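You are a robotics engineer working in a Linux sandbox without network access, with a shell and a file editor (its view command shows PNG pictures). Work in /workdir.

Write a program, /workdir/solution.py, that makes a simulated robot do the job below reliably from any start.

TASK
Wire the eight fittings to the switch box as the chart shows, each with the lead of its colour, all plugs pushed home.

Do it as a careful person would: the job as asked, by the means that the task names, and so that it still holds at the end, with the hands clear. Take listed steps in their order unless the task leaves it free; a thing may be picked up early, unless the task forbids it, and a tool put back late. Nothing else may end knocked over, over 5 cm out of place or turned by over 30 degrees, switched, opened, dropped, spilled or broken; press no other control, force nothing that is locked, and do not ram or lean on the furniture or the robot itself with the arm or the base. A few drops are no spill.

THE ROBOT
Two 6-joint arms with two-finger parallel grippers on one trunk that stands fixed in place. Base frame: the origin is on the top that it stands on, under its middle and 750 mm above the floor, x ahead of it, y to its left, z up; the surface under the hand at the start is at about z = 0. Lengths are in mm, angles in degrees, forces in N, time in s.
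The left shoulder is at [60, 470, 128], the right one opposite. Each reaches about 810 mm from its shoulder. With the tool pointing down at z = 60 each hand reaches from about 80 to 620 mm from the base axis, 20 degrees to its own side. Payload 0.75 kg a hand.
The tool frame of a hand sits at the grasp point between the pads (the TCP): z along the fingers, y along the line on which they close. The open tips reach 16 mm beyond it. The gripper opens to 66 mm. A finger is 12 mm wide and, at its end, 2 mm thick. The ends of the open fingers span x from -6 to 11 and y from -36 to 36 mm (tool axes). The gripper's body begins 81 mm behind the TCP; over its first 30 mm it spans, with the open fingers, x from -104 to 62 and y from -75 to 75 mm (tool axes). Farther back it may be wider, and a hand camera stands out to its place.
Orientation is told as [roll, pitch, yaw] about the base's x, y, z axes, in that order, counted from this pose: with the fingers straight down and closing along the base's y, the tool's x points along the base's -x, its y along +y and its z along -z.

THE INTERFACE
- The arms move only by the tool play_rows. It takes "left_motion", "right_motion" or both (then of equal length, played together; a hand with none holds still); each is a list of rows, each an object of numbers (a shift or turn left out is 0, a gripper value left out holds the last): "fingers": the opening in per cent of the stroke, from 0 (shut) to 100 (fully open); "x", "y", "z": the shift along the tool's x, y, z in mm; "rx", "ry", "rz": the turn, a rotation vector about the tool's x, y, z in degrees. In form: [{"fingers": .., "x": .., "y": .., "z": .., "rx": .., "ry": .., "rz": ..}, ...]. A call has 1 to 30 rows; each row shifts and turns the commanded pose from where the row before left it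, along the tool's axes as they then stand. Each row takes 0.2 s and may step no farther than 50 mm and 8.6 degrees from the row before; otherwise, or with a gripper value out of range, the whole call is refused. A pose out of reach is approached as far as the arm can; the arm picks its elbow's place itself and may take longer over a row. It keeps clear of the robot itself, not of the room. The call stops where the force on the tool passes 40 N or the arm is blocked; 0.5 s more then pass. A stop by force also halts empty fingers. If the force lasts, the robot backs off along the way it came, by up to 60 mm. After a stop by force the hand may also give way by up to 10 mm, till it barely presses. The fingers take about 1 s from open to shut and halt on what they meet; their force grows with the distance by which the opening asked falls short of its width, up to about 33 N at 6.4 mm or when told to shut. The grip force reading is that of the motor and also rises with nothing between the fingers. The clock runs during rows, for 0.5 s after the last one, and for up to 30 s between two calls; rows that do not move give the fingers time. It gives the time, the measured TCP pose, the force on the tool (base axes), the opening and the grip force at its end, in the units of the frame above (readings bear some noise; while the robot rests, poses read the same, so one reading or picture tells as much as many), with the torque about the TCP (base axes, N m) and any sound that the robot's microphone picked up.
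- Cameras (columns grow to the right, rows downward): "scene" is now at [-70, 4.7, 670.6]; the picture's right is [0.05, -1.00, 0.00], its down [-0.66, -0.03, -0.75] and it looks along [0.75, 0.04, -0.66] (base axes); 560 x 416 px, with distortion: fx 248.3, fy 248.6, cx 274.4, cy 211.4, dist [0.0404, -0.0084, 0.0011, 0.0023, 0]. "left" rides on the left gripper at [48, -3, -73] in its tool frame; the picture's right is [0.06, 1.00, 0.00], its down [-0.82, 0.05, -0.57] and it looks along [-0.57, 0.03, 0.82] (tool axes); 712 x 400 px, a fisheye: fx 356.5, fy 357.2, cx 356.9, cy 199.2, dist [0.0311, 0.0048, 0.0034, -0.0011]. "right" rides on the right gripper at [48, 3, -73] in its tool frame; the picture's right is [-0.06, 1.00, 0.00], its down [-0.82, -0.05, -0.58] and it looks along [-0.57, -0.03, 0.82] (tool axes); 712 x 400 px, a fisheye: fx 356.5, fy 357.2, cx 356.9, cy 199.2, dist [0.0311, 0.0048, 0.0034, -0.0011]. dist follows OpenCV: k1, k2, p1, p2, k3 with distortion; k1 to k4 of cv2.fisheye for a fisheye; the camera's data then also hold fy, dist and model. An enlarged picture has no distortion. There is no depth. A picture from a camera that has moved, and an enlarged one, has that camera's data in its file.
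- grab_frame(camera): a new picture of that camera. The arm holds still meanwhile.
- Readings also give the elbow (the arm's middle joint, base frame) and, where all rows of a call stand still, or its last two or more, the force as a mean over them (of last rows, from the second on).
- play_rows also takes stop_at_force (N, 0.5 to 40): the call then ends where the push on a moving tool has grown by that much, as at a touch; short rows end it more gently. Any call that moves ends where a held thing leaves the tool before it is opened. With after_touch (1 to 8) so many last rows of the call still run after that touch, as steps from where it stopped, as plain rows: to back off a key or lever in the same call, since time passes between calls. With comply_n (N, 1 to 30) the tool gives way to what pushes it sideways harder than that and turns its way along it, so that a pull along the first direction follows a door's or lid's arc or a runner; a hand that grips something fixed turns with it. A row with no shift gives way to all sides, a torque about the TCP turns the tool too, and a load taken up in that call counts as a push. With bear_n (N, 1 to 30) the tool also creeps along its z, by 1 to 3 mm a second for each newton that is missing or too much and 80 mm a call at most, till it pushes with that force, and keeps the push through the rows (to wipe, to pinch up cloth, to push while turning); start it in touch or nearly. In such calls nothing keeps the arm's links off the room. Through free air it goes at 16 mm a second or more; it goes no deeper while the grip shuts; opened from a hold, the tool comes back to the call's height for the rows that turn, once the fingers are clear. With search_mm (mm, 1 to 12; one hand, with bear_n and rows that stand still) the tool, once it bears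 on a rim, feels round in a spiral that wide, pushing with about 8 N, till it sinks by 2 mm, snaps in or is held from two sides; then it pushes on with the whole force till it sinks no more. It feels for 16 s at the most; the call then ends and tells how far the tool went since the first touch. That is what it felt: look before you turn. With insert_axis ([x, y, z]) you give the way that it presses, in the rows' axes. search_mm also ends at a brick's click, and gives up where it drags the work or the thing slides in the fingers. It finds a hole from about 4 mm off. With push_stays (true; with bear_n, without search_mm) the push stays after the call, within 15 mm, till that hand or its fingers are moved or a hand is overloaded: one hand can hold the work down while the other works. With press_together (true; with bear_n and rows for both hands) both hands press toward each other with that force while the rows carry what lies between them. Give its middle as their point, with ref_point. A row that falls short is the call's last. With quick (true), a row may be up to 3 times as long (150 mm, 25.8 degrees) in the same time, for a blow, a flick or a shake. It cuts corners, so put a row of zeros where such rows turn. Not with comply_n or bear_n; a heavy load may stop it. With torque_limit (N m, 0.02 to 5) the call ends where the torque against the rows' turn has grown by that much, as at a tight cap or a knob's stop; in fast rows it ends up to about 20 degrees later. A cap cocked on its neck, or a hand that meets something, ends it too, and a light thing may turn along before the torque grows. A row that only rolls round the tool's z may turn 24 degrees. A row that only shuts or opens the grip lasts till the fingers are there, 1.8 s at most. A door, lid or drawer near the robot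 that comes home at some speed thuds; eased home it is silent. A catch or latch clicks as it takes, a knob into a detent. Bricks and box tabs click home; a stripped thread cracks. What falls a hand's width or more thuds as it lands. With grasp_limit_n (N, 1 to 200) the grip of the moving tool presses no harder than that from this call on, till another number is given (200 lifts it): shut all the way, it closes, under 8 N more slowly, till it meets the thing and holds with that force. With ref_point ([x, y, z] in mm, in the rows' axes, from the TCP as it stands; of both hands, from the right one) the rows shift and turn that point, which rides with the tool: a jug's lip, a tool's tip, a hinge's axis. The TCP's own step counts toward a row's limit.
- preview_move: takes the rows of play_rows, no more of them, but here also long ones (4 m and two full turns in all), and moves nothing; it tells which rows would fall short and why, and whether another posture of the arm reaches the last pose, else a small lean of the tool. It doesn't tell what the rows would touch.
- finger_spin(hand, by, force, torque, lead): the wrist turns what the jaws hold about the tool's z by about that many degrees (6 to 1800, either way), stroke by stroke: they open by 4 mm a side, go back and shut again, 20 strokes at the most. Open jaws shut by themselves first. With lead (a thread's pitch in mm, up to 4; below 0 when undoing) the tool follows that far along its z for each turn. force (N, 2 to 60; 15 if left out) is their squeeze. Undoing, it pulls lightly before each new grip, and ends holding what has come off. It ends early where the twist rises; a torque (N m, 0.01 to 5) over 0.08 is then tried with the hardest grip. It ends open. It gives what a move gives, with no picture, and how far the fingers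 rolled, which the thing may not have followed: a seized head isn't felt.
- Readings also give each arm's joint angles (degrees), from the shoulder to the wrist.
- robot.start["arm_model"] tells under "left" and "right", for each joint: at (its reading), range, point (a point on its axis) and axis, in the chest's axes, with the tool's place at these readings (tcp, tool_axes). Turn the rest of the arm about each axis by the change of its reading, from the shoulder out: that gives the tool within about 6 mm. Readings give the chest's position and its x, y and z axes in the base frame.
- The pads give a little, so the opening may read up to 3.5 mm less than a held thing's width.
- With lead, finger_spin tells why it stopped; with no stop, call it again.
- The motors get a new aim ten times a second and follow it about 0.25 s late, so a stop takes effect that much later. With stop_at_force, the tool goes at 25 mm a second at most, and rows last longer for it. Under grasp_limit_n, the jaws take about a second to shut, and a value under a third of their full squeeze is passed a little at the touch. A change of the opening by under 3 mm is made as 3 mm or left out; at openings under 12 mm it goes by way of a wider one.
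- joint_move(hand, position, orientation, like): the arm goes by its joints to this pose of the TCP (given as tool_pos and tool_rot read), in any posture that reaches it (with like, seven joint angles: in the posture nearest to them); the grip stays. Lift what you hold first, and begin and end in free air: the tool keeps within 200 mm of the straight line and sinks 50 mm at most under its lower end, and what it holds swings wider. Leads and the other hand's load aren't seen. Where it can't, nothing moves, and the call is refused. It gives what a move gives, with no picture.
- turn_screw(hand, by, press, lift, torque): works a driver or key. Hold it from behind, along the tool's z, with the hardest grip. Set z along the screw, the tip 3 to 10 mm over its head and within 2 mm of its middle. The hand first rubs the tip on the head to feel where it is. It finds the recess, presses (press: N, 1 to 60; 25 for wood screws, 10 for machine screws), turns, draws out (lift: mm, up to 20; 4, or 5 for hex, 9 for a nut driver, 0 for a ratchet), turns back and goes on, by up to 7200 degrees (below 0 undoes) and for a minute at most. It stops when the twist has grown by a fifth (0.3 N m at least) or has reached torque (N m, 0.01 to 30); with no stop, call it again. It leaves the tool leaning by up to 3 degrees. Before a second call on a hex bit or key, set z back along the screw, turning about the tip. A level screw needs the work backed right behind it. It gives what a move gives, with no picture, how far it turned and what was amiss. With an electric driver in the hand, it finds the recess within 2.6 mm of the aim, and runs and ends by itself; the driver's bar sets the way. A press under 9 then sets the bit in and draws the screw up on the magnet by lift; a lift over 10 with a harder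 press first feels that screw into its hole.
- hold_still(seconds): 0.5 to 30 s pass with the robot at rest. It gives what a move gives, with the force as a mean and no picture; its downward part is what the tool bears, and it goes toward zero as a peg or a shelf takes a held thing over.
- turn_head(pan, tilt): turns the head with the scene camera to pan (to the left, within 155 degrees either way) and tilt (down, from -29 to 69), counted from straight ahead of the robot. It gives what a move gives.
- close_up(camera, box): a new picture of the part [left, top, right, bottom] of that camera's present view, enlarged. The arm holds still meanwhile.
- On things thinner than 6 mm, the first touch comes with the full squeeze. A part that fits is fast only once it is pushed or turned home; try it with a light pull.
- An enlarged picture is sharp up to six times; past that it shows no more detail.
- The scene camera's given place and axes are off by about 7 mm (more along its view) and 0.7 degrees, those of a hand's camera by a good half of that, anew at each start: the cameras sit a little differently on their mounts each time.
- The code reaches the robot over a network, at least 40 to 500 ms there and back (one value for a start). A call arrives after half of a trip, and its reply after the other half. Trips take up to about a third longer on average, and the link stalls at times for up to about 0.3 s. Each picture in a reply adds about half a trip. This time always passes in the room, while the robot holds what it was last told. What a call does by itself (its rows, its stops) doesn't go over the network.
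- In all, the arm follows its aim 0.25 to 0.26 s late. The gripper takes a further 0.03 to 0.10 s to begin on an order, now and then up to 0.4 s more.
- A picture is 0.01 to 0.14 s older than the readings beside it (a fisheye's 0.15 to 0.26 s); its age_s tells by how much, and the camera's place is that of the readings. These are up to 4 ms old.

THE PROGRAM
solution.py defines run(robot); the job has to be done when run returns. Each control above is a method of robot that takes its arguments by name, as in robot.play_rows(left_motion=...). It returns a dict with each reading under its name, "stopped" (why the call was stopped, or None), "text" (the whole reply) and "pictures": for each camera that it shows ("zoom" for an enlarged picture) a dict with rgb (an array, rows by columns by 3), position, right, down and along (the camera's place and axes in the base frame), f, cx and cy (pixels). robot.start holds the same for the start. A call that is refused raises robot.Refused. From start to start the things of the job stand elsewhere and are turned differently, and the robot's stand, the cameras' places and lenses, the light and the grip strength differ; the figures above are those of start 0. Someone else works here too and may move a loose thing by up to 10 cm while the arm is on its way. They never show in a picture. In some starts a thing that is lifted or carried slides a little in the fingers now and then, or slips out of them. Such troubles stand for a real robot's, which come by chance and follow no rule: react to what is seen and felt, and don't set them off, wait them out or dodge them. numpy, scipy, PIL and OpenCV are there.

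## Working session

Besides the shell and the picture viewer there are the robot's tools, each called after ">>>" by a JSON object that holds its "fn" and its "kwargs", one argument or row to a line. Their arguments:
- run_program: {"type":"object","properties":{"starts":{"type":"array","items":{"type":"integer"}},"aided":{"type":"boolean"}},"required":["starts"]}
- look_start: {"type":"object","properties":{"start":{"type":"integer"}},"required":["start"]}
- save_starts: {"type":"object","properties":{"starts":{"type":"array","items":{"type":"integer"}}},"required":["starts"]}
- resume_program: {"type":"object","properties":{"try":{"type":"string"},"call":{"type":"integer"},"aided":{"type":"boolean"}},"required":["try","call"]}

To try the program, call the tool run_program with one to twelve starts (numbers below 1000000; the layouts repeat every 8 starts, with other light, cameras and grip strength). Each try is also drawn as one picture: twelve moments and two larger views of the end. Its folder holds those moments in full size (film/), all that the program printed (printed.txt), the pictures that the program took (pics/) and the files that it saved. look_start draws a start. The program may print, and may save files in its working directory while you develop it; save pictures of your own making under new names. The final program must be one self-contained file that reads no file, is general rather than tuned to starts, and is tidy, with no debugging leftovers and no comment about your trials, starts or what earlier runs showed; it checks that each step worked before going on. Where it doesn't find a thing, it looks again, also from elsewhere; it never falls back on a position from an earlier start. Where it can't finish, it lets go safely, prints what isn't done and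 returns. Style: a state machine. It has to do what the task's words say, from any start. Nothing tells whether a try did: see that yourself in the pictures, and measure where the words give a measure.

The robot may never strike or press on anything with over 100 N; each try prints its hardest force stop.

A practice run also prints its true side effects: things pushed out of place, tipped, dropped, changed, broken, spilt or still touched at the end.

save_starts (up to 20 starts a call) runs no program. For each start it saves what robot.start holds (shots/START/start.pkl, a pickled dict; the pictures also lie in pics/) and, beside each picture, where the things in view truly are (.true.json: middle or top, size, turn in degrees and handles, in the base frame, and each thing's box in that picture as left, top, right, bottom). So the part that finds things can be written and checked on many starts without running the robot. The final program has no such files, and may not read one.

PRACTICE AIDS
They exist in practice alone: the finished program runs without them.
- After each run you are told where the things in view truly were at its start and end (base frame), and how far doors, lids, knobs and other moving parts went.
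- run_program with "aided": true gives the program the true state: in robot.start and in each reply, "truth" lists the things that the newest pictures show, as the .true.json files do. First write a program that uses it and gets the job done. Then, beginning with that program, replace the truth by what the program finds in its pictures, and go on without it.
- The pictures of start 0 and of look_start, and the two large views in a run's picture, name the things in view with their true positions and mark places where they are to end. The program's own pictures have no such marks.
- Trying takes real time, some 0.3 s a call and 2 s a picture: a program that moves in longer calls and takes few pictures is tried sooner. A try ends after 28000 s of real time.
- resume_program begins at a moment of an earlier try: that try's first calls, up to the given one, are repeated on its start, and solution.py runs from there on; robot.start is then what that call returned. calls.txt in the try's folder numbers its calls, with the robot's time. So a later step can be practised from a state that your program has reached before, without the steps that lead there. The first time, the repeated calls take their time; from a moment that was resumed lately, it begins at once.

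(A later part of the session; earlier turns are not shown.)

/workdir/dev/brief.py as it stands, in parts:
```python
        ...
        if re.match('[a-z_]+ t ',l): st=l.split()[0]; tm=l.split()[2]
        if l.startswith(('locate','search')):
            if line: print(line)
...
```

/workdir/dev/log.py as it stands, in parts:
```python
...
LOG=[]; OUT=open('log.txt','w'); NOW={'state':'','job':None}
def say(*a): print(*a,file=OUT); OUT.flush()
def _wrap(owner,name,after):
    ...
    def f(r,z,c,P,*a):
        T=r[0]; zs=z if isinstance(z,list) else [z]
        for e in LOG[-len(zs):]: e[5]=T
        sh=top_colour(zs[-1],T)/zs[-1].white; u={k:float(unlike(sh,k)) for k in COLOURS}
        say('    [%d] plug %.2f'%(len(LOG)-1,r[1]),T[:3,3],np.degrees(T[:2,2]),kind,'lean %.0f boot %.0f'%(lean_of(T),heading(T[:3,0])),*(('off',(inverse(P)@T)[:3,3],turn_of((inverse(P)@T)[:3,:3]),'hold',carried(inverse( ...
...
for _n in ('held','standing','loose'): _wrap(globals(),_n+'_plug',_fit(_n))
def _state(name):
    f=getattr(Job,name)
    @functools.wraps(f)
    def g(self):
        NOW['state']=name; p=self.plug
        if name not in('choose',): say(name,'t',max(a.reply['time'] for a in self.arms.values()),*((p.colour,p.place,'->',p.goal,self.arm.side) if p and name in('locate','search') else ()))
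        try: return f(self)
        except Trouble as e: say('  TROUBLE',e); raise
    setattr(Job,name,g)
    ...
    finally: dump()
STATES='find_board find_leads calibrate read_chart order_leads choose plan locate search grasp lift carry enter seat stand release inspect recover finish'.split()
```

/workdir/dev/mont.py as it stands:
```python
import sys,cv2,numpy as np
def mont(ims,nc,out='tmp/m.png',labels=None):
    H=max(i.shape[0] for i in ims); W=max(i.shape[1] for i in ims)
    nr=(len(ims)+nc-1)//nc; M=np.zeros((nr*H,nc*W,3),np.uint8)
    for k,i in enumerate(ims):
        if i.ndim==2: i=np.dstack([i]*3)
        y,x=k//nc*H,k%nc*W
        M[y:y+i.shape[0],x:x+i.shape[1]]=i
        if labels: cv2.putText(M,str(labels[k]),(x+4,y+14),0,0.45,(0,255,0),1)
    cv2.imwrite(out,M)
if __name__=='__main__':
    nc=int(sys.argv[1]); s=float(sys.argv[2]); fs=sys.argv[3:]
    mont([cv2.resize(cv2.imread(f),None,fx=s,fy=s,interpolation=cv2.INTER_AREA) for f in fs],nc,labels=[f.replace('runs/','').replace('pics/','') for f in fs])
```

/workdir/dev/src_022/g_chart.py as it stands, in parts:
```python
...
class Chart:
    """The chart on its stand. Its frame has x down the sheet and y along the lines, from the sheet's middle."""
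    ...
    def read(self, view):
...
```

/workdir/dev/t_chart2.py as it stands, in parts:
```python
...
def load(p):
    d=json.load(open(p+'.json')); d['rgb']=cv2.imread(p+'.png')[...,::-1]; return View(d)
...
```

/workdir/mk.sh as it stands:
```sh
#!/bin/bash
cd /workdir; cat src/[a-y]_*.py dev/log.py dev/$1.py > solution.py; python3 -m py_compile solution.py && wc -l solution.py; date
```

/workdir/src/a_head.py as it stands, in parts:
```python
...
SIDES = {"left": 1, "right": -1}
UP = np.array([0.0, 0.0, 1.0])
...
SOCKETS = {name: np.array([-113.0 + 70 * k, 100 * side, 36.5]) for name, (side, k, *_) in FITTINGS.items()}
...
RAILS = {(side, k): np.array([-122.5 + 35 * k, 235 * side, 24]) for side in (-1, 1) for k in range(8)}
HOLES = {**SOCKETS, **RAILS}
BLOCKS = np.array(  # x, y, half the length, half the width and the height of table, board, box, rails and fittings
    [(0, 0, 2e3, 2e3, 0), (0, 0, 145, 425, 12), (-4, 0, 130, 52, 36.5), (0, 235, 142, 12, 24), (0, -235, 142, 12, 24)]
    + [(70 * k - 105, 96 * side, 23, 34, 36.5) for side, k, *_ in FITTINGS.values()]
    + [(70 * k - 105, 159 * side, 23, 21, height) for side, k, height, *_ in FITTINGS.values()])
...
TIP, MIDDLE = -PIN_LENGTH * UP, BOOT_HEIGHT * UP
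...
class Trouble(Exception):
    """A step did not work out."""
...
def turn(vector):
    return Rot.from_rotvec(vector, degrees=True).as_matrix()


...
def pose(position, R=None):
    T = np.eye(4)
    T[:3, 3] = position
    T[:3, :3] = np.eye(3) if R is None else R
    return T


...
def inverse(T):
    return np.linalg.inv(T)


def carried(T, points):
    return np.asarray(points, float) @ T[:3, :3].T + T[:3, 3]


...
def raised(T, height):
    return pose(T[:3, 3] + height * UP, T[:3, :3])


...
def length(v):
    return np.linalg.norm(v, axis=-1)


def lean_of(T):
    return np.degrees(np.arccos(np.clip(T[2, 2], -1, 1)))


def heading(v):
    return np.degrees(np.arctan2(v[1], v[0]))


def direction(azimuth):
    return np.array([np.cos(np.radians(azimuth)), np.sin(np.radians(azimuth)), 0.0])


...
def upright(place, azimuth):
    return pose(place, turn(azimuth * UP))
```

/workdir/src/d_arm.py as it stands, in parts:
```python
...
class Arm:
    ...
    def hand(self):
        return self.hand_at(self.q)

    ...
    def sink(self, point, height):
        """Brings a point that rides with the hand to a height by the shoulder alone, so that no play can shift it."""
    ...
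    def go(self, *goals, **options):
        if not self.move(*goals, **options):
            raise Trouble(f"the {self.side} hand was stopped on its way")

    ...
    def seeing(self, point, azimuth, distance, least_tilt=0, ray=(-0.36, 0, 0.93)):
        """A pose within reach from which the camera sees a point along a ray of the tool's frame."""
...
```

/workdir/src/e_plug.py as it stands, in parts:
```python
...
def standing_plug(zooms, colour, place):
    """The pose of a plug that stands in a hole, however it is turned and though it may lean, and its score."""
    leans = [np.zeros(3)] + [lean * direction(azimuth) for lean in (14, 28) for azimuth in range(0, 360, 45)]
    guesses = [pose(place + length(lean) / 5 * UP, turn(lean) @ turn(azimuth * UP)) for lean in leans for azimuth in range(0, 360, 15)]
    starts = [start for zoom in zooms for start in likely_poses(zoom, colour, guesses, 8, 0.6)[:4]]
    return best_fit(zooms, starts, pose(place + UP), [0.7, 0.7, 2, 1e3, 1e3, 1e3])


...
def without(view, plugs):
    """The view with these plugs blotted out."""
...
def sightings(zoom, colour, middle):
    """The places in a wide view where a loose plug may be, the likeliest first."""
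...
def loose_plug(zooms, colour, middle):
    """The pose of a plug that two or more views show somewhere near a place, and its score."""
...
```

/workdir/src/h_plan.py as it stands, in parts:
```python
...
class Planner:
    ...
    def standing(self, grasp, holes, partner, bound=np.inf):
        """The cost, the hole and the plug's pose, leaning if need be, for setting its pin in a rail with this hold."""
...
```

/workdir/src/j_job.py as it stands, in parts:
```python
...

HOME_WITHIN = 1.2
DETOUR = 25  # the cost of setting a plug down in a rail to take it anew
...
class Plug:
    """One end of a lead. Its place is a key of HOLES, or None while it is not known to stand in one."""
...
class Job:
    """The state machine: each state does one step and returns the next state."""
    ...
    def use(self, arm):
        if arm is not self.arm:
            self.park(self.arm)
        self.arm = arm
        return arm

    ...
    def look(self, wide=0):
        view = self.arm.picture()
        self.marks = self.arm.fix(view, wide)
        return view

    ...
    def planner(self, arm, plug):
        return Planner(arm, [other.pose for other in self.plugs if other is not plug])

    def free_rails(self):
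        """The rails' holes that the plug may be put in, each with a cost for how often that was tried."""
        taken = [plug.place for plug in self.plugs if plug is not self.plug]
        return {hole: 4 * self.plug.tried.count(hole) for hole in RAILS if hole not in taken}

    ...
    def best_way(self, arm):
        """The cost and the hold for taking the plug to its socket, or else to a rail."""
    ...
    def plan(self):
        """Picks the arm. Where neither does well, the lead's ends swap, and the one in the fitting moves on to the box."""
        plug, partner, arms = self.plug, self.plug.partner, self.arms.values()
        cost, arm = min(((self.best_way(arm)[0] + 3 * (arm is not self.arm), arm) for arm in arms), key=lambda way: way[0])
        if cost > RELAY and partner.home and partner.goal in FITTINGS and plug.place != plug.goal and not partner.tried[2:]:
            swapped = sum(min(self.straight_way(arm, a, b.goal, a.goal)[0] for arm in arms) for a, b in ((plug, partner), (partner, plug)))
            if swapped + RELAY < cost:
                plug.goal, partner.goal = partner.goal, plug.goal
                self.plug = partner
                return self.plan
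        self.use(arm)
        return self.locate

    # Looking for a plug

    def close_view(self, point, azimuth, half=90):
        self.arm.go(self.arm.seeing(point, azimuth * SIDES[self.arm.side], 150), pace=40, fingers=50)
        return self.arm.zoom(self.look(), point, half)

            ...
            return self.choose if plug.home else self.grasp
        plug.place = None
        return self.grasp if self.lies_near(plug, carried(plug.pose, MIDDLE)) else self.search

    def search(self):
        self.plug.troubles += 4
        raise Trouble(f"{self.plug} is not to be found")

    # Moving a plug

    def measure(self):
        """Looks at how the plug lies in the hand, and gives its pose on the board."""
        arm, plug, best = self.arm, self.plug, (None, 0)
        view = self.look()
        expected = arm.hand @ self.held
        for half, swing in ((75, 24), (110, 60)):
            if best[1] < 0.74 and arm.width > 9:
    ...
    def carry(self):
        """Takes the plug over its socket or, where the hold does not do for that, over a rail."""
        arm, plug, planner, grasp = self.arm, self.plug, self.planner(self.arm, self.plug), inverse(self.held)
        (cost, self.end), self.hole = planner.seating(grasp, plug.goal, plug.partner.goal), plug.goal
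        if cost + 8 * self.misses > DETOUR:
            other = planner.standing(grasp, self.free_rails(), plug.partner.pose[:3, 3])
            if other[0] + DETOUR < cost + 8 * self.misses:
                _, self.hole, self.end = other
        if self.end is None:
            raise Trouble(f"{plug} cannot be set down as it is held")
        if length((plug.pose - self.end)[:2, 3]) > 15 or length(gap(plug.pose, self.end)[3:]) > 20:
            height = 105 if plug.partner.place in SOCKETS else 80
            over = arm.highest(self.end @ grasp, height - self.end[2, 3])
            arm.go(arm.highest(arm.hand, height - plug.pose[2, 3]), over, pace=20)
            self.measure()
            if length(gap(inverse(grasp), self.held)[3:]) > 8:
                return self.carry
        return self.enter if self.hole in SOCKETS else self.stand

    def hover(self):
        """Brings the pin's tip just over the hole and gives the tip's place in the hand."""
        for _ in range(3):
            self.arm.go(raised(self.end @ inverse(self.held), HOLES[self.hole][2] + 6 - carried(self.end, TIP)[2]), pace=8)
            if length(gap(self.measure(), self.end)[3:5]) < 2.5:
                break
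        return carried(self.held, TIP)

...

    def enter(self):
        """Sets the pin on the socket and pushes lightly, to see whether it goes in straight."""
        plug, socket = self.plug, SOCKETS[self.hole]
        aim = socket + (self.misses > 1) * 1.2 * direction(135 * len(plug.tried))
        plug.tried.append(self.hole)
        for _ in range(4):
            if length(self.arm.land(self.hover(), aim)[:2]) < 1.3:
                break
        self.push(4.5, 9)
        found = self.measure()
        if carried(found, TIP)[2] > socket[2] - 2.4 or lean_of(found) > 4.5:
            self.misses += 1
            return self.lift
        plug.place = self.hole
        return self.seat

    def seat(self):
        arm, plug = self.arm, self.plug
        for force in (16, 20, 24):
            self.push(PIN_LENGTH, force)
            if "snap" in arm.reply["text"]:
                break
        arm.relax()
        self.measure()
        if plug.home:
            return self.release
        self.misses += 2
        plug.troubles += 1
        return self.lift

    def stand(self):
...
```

View /workdir/tmp/m.png

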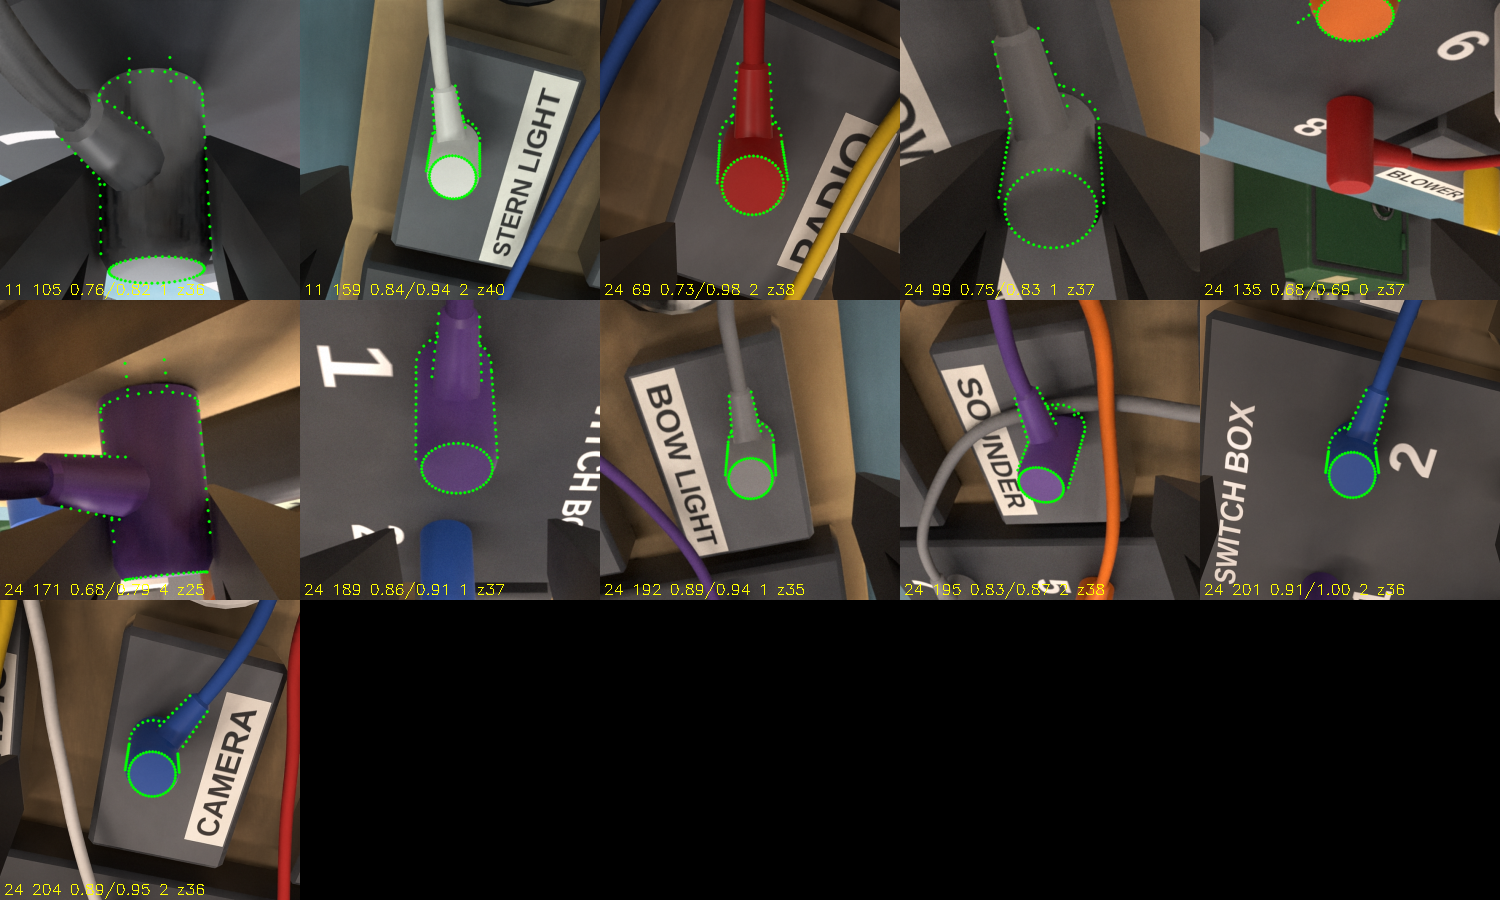

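```bash
cd /workdir; python3 - <<'E'
p='src/j_job.py'; s=open(p).read()
def rep(a,b):
    global s
    assert s.count(a)==1,(s.count(a),a); s=s.replace(a,b)
rep("HOME_WITHIN = 1.2","HOME_WITHIN = 1.5")
rep("plug, partner, arms = self.plug, self.plug.partner, self.arms.values()","plug, partner, arms = self.plug, self.plug.partner, sorted(self.arms.values(), key=lambda arm: arm is not self.arm)")
a=s.index("    def close_view("); b=s.index("    # Moving a plug")
s=s[:a]+'''    def view_of(self, point, azimuth, distance=150, half=90):
        self.arm.go(self.arm.seeing(point, azimuth * SIDES[self.arm.side], distance), pace=40, fingers=66)
        return self.arm.zoom(self.look(), point, half)

    def stands(self, plug):
        """Whether a plug stands in its hole; looks from more sides while its pose is in doubt."""
        zooms, hole = [], HOLES[plug.place]
        for azimuth in (-80, -20, -130):
            zooms.append(self.view_of(hole + 16 * UP, azimuth))
            found, score = standing_plug(zooms, plug.colour, hole)
            plain = score > 0.78 and lean_of(found) < 8 and (plug.place in RAILS or found[2, 3] < hole[2] + HOME_WITHIN)
            if plain or score > 0.62 and len(zooms) > 1:
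                plug.pose = found
                return True
        return False

    def lies_near(self, plug, middle):
        """Whether a plug that is astray is found near a place."""
        zooms, others = [], [other.pose for other in self.plugs if other is not plug and other.place]
        for azimuth in (-80, -20, -130):
            zooms.append(without(self.view_of(middle, azimuth, 160, 115), others))
            if len(zooms) > 1:
                found, score = loose_plug(zooms, plug.colour, middle)
                if score > 0.7:
                    hole = min(HOLES, key=lambda hole: length(HOLES[hole] - found[:3, 3]))
                    plug.pose, plug.place = found, hole if length(HOLES[hole] - found[:3, 3]) < 3 and lean_of(found) < 20 else None
                    return True
        return False

    def locate(self):
        plug = self.plug
        if not (plug.place and self.stands(plug)):
            plug.place = None
            if not self.lies_near(plug, carried(plug.pose, MIDDLE)):
                return self.search
        return self.choose if plug.home else self.grasp

    def search(self):
        """Looks over all that the plug's cable lets it reach, from where it was last seen outward."""
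        plug, last = self.plug, np.r_[self.plug.pose[:2, 3], 35]
        others = [other.pose for other in self.plugs if other is not plug and other.place]
        tiles = [np.array([x, y, 35.0]) for x in (-125, 0, 125) for y in range(-375, 376, 125)]
        for tile in sorted([last, *tiles], key=lambda tile: length(tile - last)):
            if length(tile - plug.partner.pose[:3, 3]) < 370:
                arm = self.use(min(self.arms.values(), key=lambda arm: length(tile - arm.shoulder) - 150 * (arm is self.arm)))
                zoom = without(self.view_of(tile, -80 + 25 * (plug.troubles % 3 - 1), 270, 115), others)
                if any(self.lies_near(plug, place) for place in sightings(zoom, plug.colour, tile)[:2]):
                    return self.choose
        plug.troubles += 3
        raise Trouble(f"{plug} is not to be found")

'''+s[b:]
rep('''        if cost + 8 * self.misses > DETOUR:
            other = planner.standing(grasp, self.free_rails(), plug.partner.pose[:3, 3])
            if other[0] + DETOUR < cost + 8 * self.misses:
''','''        cost += 4 * self.misses
        if cost > DETOUR:
            other = planner.standing(grasp, self.free_rails(), plug.partner.pose[:3, 3])
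            if other[0] + DETOUR < cost:
''')
rep("        return self.enter if self.hole in SOCKETS else self.stand\n","        return self.stand if self.hole in RAILS else self.sweep if self.misses > 1 else self.enter\n")
rep('''    def enter(self):''','''    def sweep(self):
        """Strokes away from the socket with the pin, to move off any cable that lies in the way."""
        arm, socket = self.arm, SOCKETS[self.hole]
        for azimuth in np.arange(0, 360, 90) + 45 * (len(self.plug.tried) % 2 == 0):
            tip = self.hover(3 * direction(azimuth))
            arm.sink(tip, socket[2])
            start = raised(arm.hand, socket[2] - 1.5 - carried(arm.hand, tip)[2])
            arm.go(pose(16 * direction(azimuth)) @ start, pace=3)
            arm.go(raised(arm.hand, 8), pace=4)
        return self.enter

    def enter(self):''')
rep('''    def hover(self):
        """Brings the pin's tip just over the hole and gives the tip's place in the hand."""
        for _ in range(3):
            self.arm.go(raised(self.end @ inverse(self.held), HOLES[self.hole][2] + 6 - carried(self.end, TIP)[2]), pace=8)
''','''    def hover(self, aside=(0, 0, 0)):
        """Brings the pin's tip just over the hole and gives the tip's place in the hand."""
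        for _ in range(3):
            shift = HOLES[self.hole] + 6 * UP + aside - carried(self.end, TIP)
            self.arm.go(pose(shift) @ self.end @ inverse(self.held), pace=8)
''')
rep("lean_of(found) > 4.5:","lean_of(found) > 3.6 + 0.5 * self.misses:")
rep("aim = socket + (self.misses > 1) * 1.2","aim = socket + (self.misses > 2) * 1.0")
rep('''        if plug.home:
            found, score = standing_plug([arm.zoom(self.look(), carried(plug.pose, MIDDLE), 80)], plug.colour, SOCKETS[plug.goal])
            if score < 0.62 or found[2, 3] > SOCKETS[plug.goal][2] + HOME_WITHIN:
                return self.locate
        return self.choose
''','''        return self.locate
''')
open(p,'w').write(s)
p='dev/log.py'; s=open(p).read()
rep("carry enter seat","carry sweep enter seat")
rep("def _state(name):","_wrap(globals(),'sightings',lambda r,z,c,m:say('    [%d] sightings'%(len(LOG)-1),m,r[:3]))\ndef _state(name):")
rep("if p and name in('locate','search') else ()","if p and name in('locate','search') and not (p.home and NOW.get('prev')=='release') else ()")
rep("        try: return f(self)","        NOW['prev']=name\n        try: return f(self)")
open(p,'w').write(s)
p='dev/brief.py'; s=open(p).read()
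rep("        if l.startswith(('locate','search')):","        if l.startswith('locate') and '->' not in l: st='release'\n        elif l.startswith('sweep'): line+=' SWEEP'\n        elif 'sightings' in l: line+=' '+re.sub(r'array|\\.\\d*| +','',l.replace('sightings','S'))\n        elif 'DROP' in l or 'TRUTH' in l: line+=' '+l.strip()\n        elif l.startswith(('locate','search')):")
open(p,'w').write(s)
E
cat > dev/mc_plan.py <<'E'
import sys,os,pickle,time
exec(open('/workdir/dev/lib.py').read())
class R0:
    def __init__(s,k): s.start=pickle.load(open(f'/workdir/shots/{k}/start.pkl','rb'))
rng=np.random.default_rng(1)
for k,B,C in ((4,(460,25,0),(205,19,4)),(0,(510.5,97.6,.9),(221,49,-11))):
    j=Job(R0(k)); ch=Chart(); Bi=inverse(upright([*B[:2],0],B[2])); ch.pose=Bi@pose([C[0],C[1],138],turn(C[2]*UP)@turn([0,60,0]))
    for a in j.arms.values(): a.base=Bi; a.chart=ch
    A=Plug('RED',(1,6),'RADIO'); Bp=Plug('RED',(1,7),'8'); A.partner,Bp.partner=Bp,A; j.plugs=[A,Bp]; j.plug=Bp; res=[]; t0=time.time()
    for n in range(int(sys.argv[1])):
        s=rng.choice([-1,1]); A.place=A.goal='RADIO' if s>0 else 'HORN'; Bp.goal='8' if s>0 else '5'; A.pose=upright(SOCKETS[A.goal],90*s); Bp.place=None
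        xy=np.array([rng.uniform(-140,140),s*rng.uniform(30,300)]); az=rng.uniform(0,360)
        R=turn(az*UP)@turn([rng.choice([-1,1])*rng.choice([90,90,70,50]),0,0]); P=pose(np.r_[xy,0]-R@MIDDLE,R)
        pts=carried(P,[[0,0,z] for z in (2,12,22)]+[[18,0,12],[0,0,-8]]); rad=np.array([7,7,7,3,2])
        P[2,3]+=max(BLOCKS[np.all(np.abs(p[:2]-BLOCKS[:,:2])<BLOCKS[:,2:4]+r*.7,1),4].max()+r-p[2] for p,r in zip(pts,rad)); Bp.pose=P
        c,g=min((j.best_way(a) for a in j.arms.values()),key=lambda w:w[0]); res.append(c)
        if c>80: print('  no',xy.round(),'z %.0f lean %.0f pin az %.0f'%(carried(P,MIDDLE)[2],lean_of(P),heading(-P[:3,2])),'%.0f'%c)
    print(k,np.sort(res).round(),'%.1fs'%((time.time()-t0)/len(res)))
E
python3 dev/mc_plan.py 25
```

```text
  no [-55. 152.] z 45 lean 90 pin az -42 inf
  no [-95. 292.] z 19 lean 90 pin az 96 inf
  no [ 85. 290.] z 19 lean 90 pin az -36 inf
  no [ 75. -87.] z 44 lean 90 pin az -151 inf
  no [ 91. -74.] z 44 lean 90 pin az -135 inf
  no [  43. -146.] z 41 lean 90 pin az 42 inf
4 [12. 26. 30. 32. 32. 33. 34. 34. 35. 35. 36. 37. 37. 37. 38. 40. 41. 42. 47. inf inf inf inf inf inf] 0.6s
  no [  46. -153.] z 41 lean 90 pin az 121 inf
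  no [ 63. 129.] z 44 lean 90 pin az -109 inf
  no [ 27. 278.] z 19 lean 90 pin az -22 inf
  no [-98. 291.] z 19 lean 90 pin az -125 inf
  no [  54. -171.] z 41 lean 90 pin az -159 inf
  no [-16.  87.] z 44 lean 90 pin az 56 inf
  no [  86. -200.] z 27 lean 50 pin az -139 inf
  no [127. -72.] z 44 lean 90 pin az -86 inf
0 [ 5.  6. 29. 30. 32. 33. 34. 34. 34. 35. 35. 36. 36. 39. 41. 43. 51. inf inf inf inf inf inf inf inf] 0.5s
```

```bash
cd /workdir && ls && wc -l src/*.py dev/*.py && cat mk.sh && cat src/a_head.py src/b_view.py
```

```text
__pycache__
dev
mk.sh
pics
runs
shots
solution.py
src
start0
tmp
   130 src/a_head.py
   136 src/b_view.py
   126 src/c_marks.py
   313 src/d_arm.py
   224 src/e_plug.py
    70 src/g_chart.py
   127 src/h_plan.py
   426 src/j_job.py
    29 dev/an_err.py
    23 dev/an_fric.py
    20 dev/an_fric2.py
    12 dev/an_peck.py
    14 dev/an_seat.py
    13 dev/an_slide.py
    36 dev/ba0.py
    23 dev/ba1.py
    29 dev/ba2.py
    68 dev/ba3.py
    49 dev/ba4.py
    43 dev/ba5.py
    33 dev/brief.py
    22 dev/exp_fric.py
    15 dev/fake.py
    53 dev/font.py
    36 dev/geo.py
    42 dev/kin.py
    23 dev/lib.py
    67 dev/log.py
    18 dev/mc_plan.py
    50 dev/mock.py
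    10 dev/mock_extra.py
    13 dev/mont.py
   117 dev/old_e_plug.py
    11 dev/show.py
    17 dev/show2.py
  1576 dev/sol_023.py
     9 dev/t_chart0.py
    28 dev/t_chart1.py
    23 dev/t_chart2.py
    16 dev/t_geo.py
    17 dev/t_height.py
     9 dev/t_loose.py
    24 dev/t_plug.py
    14 dev/t_plug2.py
    11 dev/t_plug3.py
    16 dev/t_plug4.py
    12 dev/t_scene.py
    16 dev/t_top.py
    43 dev/tips.py
    78 dev/view.py
    45 dev/x1.py
    16 dev/x2.py
    96 dev/x3.py
    15 dev/x4.py
    17 dev/x5.py
    15 dev/x6.py
  4534 total
#!/bin/bash
cd /workdir; cat src/[a-y]_*.py dev/log.py dev/$1.py > solution.py; python3 -m py_compile solution.py && wc -l solution.py; date
"""Wires the eight fittings to the switch box as the chart shows.

Lengths are in mm, angles in degrees, forces in N. Poses are 4 x 4 matrices. The board's frame has its
origin under the middle of the switch box, x along the box and away from the robot, and z as in the base.
"""
import copy
import itertools

import cv2
import numpy as np
from scipy.optimize import least_squares, linear_sum_assignment
from scipy.spatial.transform import Rotation as Rot

SIDES = {"left": 1, "right": -1}
UP = np.array([0.0, 0.0, 1.0])

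# The board and what stands on it.
PANEL_Z = 36.3
FITTINGS = {  # name: (side, place in its row, height, width of its label, width of the label's text)
    "BOW LIGHT": (-1, 0, 56, 63.1, 55.8), "HORN": (-1, 1, 30, 34.4, 29.5),
    "SOUNDER": (-1, 2, 34, 55.2, 48.4), "BILGE PUMP": (-1, 3, 58, 63.1, 56.0),
    "STERN LIGHT": (1, 0, 52, 63.1, 55.8), "RADIO": (1, 1, 38, 41.3, 35.6),
    "CAMERA": (1, 2, 42, 48.1, 42.1), "BLOWER": (1, 3, 32, 48.2, 42.4),
}
SOCKETS = {name: np.array([-113.0 + 70 * k, 100 * side, 36.5]) for name, (side, k, *_) in FITTINGS.items()}
SOCKETS.update({str(n + 1): np.array([-90.0 + 60 * (n // 2), 52 * (n % 2) - 26, 36.5]) for n in range(8)})
RAILS = {(side, k): np.array([-122.5 + 35 * k, 235 * side, 24]) for side in (-1, 1) for k in range(8)}
HOLES = {**SOCKETS, **RAILS}
BLOCKS = np.array(  # x, y, half the length, half the width and the height of table, board, box, rails and fittings
    [(0, 0, 2e3, 2e3, 0), (0, 0, 145, 425, 12), (-4, 0, 130, 52, 36.5), (0, 235, 142, 12, 24), (0, -235, 142, 12, 24)]
    + [(70 * k - 105, 96 * side, 23, 34, 36.5) for side, k, *_ in FITTINGS.values()]
    + [(70 * k - 105, 159 * side, 23, 21, height) for side, k, height, *_ in FITTINGS.values()])

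# The colours of leads, as shares of white.
COLOURS = {
    "RED": (0.78, 0.22, 0.21), "ORANGE": (0.97, 0.53, 0.22), "YELLOW": (0.97, 0.83, 0.23), "BLUE": (0.27, 0.39, 0.71),
    "PURPLE": (0.45, 0.33, 0.64), "BROWN": (0.54, 0.37, 0.25), "GREY": (0.62, 0.63, 0.63), "WHITE": (0.97, 0.97, 0.96),
}

# A plug's frame: the origin where the pin leaves the barrel, z up the barrel, x toward the cable.
BARREL_HEIGHT, BARREL_RADIUS, TOP_RADIUS, PIN_LENGTH, BOOT_HEIGHT = 24.0, 7.0, 6.0, 9.5, 12.0
TIP, MIDDLE = -PIN_LENGTH * UP, BOOT_HEIGHT * UP

# The inner face of an open finger, in the tool's frame.
FINGER_OUTLINE = np.array([[20.2, 33, -14.6], [9.4, 33, 16], [-1, 33, 16], [-6.3, 33, -14.6]])


class Trouble(Exception):
    """A step did not work out."""


# ---------------------------------------------------------------- poses

def turn(vector):
    return Rot.from_rotvec(vector, degrees=True).as_matrix()


def turn_of(R):
    return Rot.from_matrix(R).as_rotvec(degrees=True)


def pose(position, R=None):
    T = np.eye(4)
    T[:3, 3] = position
    T[:3, :3] = np.eye(3) if R is None else R
    return T


def from_angles(angles):
    return Rot.from_euler("xyz", angles, degrees=True).as_matrix() @ np.diag([-1.0, 1.0, -1.0])


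def to_angles(R):
    return Rot.from_matrix(R @ np.diag([-1.0, 1.0, -1.0])).as_euler("xyz", degrees=True)


def inverse(T):
    return np.linalg.inv(T)


def carried(T, points):
    return np.asarray(points, float) @ T[:3, :3].T + T[:3, 3]


def nudged(T, step):
    """The pose shifted by step[:3] and turned about its own origin by step[3:]."""
    return pose(T[:3, 3] + step[:3], turn(step[3:]) @ T[:3, :3])


def gap(T, goal):
    """The step that nudges T to the goal."""
    return np.r_[goal[:3, 3] - T[:3, 3], turn_of(goal[:3, :3] @ T[:3, :3].T)]


def swung(T, point, vector):
    """The pose turned about one of its own points."""
    centre = carried(T, point)
    return pose(centre, turn(vector)) @ pose(-centre) @ T


def raised(T, height):
    return pose(T[:3, 3] + height * UP, T[:3, :3])


def unit(v):
    return v / np.maximum(np.linalg.norm(v, axis=-1, keepdims=True), 1e-9)


def length(v):
    return np.linalg.norm(v, axis=-1)


def lean_of(T):
    return np.degrees(np.arccos(np.clip(T[2, 2], -1, 1)))


def heading(v):
    return np.degrees(np.arctan2(v[1], v[0]))


def direction(azimuth):
    return np.array([np.cos(np.radians(azimuth)), np.sin(np.radians(azimuth)), 0.0])


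def wrapped(angle):
    return (angle + 180) % 360 - 180


def upright(place, azimuth):
    return pose(place, turn(azimuth * UP))

# ---------------------------------------------------------------- pictures

class View:
    """A picture with its lens and its camera's pose T in some frame."""

    def __init__(self, picture):
        self.rgb = np.asarray(picture["rgb"], np.float32)
        self.grey = self.rgb.mean(2)
        self.model = picture.get("model")
        self.f = np.array([picture["f"], picture.get("fy", picture["f"])], float)
        self.c = np.array([picture["cx"], picture["cy"]], float)
        self.dist = np.array(picture.get("dist", []), float)
        axes = np.array([picture["right"], picture["down"], picture["along"]], float).T
        self.read = pose(picture["position"], Rot.from_matrix(axes).as_matrix())
        self.T = self.read

    def within(self, frame):
        """The same view with its pose told in a frame that has the given pose."""
        view = copy.copy(self)
        view.T = inverse(frame) @ self.T
        return view

    def project(self, points, T=None):
        T = self.T if T is None else T
        X = (np.asarray(points, float) - T[:3, 3]) @ T[:3, :3]
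        if self.model == "fisheye":
            r = np.hypot(X[..., 0], X[..., 1]) + 1e-9
            t = np.minimum(np.arctan2(r, X[..., 2]), 1.5)
            xy = X[..., :2] * (t * np.polyval([*self.dist[::-1], 1], t * t) / r)[..., None]
        else:
            xy = X[..., :2] / np.maximum(X[..., 2:], 1e-3)
            if self.model == "radial":
                k1, k2, p1, p2, k3 = self.dist
                x, y = np.moveaxis(np.clip(xy, -1.8, 1.8), -1, 0)
                r2 = x * x + y * y
                g = np.polyval([k3, k2, k1, 1], r2)
                xy = np.stack([x * g + 2 * p1 * x * y + p2 * (r2 + 2 * x * x),
                               y * g + 2 * p2 * x * y + p1 * (r2 + 2 * y * y)], -1)
        return xy * self.f + self.c

    def rays(self, pixels):
        K = np.array([[self.f[0], 0, self.c[0]], [0, self.f[1], self.c[1]], [0, 0, 1]])
        undo = cv2.fisheye.undistortPoints if self.model == "fisheye" else cv2.undistortPoints
        flat = undo(np.asarray(pixels, float).reshape(-1, 1, 2), K, self.dist if self.model else None)
        return unit(np.c_[flat[:, 0], np.ones(len(flat))] @ self.T[:3, :3].T)

    def at_height(self, pixels, z):
        rays = self.rays(pixels)
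        return self.T[:3, 3] + rays * ((z - self.T[2, 3]) / rays[:, 2])[:, None]

    def inside(self, pixels, margin=0):
        size = np.array(self.grey.shape[::-1])
        return np.all((pixels >= margin) & (pixels <= size - 1 - margin), -1)

    def sample(self, image, points):
        """The image's values where a 2-D array of points is seen."""
        pixels = self.project(points).astype(np.float32)
        return cv2.remap(image, pixels[..., 0], pixels[..., 1], cv2.INTER_LINEAR, borderMode=cv2.BORDER_REPLICATE)


def grid(centre, shape, scale, down=(1, 0, 0), right=(0, 1, 0)):
    """Points of a flat patch of the given shape, at scale pixels to the mm."""
    rows, columns = ((np.arange(n) - (n - 1) / 2) / scale for n in shape)
    return np.asarray(centre, float) + rows[:, None, None] * np.asarray(down) + columns[None, :, None] * np.asarray(right)


def peaks(scores, count, apart):
    """The best places of a score map, from its middle and to a fraction of a pixel, each with its score."""
    scores, found = scores.copy(), []
    for _ in range(count):
        i, j = np.unravel_index(np.argmax(scores), scores.shape)
        if 0 < i < scores.shape[0] - 1 and 0 < j < scores.shape[1] - 1:
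            lines = scores[i - 1:i + 2, j], scores[i, j - 1:j + 2]
            fine = [(c - a) / (2 * max(2 * b - a - c, 1e-6)) for a, b, c in lines]
            found.append((np.array([i, j]) + fine - (np.array(scores.shape) - 1) / 2, float(scores[i, j])))
        scores[max(i - apart, 0):i + apart + 1, max(j - apart, 0):j + apart + 1] = -1
    return found


# Bold sans lettering as strokes: advance, then lines of x,y in hundredths of the font's size
# (capitals are 69 high). A line that begins with ~ is drawn as a smooth curve.
GLYPHS = {
    " ": (28, ""),
    "A": (72, "8,-4 35,70|37,70 64,-4|20,23 52,23"),
    "B": (72, "14,-9 14,78|~14,63 44,63 57,60 57,41 44,36 14,36|~14,36 46,36 61,31 61,9 46,5 14,5"),
    "C": (72, "~62,50 56,64 22,66 11,48 11,21 22,3 55,4 63,20"),
    "D": (72, "14,-9 14,78|~14,63 36,63 61,58 61,11 38,6 14,6"),
    "E": (67, "14,-9 14,78|14,63 56,63|14,35 53,35|14,6 58,6"),
    "F": (61, "14,-9 14,78|14,63 55,63|14,33 52,33"),
    "G": (78, "~63,51 57,64 22,66 11,48 11,21 22,3 52,3 64,13|64,13 64,31 44,31"),
    "H": (72, "14,-9 14,78|58,-9 58,78|14,35 58,35"),
    "I": (28, "14,-9 14,78"),
    "L": (61, "14,-9 14,78|14,6 53,6"),
    "M": (83, "13,-9 13,78|70,-9 70,78|19,70 42,2 65,70"),
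    "N": (72, "13,-9 13,78|59,-9 59,78|15,70 57,-1"),
    "O": (78, "~39,64 22,64 11,48 11,21 22,5 39,5|~39,64 56,64 66,48 66,21 56,5 39,5"),
    "P": (67, "14,-9 14,78|~14,63 42,63 56,59 56,35 42,30 14,30"),
    "R": (72, "14,-9 14,78|~14,63 45,63 59,59 59,37 45,32 14,32|42,31 64,-4"),
    "S": (67, "~54,53 50,64 18,65 10,49 20,39 47,32 58,22 51,4 15,4 10,16"),
    "T": (61, "30,-9 30,63|6,63 55,63"),
    "U": (72, "~13,78 13,24 16,4 55,4 59,24 59,78"),
    "W": (94, "7,73 26,-2|27,-2 47,70 67,-2|68,-2 87,73"),
    "X": (67, "10,73 60,-4|57,73 6,-4"),
    "Y": (67, "7,73 33,30 60,73|33,30 33,-9"),
    "1": (56, "30,78 30,5|11,5 48,5|28,64 12,53"),
    "2": (56, "~10,53 14,65 40,65 45,47 34,35 16,21 10,5|10,5 47,5"),
    "3": (56, "~10,54 15,65 40,65 45,48 36,36 25,35|~25,35 38,35 47,26 43,4 15,4 9,16"),
    "4": (56, "39,-9 39,78|36,68 6,20|6,19 49,19"),
    "5": (56, "44,64 15,64 13,35|~13,35 26,42 44,40 47,16 38,4 15,4 10,14"),
    "6": (56, "~44,57 38,66 17,64 10,44 10,20 17,4 39,4 46,18 42,38 22,41 12,28"),
    "7": (56, "9,63 45,63|~45,61 32,42 23,18 23,-9"),
    "8": (56, "~28,36 13,41 11,58 20,65 36,65 45,58 43,41 28,36|~28,36 11,31 8,12 18,4 38,4 48,12 45,31 28,36"),
}


def lettering(text, width, height, scale):
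    """Coverage (0 to 1) of a text that fills width x height mm (one may be None), at scale pixels to the mm."""
    canvas = np.zeros((69 * 2, 200 * len(text)), np.uint8)
    left = 0
    for letter in text:
        advance, strokes = GLYPHS[letter]
        for stroke in filter(None, strokes.split("|")):
            line = np.array([p.split(",") for p in stroke.lstrip("~").split()], float)
            for _ in range(3 * stroke.startswith("~")):
                cut = np.stack([0.75 * line[:-1] + 0.25 * line[1:], 0.25 * line[:-1] + 0.75 * line[1:]], 1)
                line = np.vstack([line[0], cut.reshape(-1, 2), line[-1]])
            points = np.round((line * [1, -1] + [left, 69]) * 2).astype(np.int32)
            cv2.polylines(canvas, [points], False, 255, 25)
        left += advance
    inked = np.flatnonzero(canvas.any(0))
    canvas = canvas[:, inked[0]:inked[-1] + 1].astype(np.float32) / 255
    aspect = canvas.shape[1] / canvas.shape[0]
    width, height = width or height * aspect, height or width / aspect
    return cv2.resize(canvas, (round(width * scale), round(height * scale)), interpolation=cv2.INTER_AREA)
```

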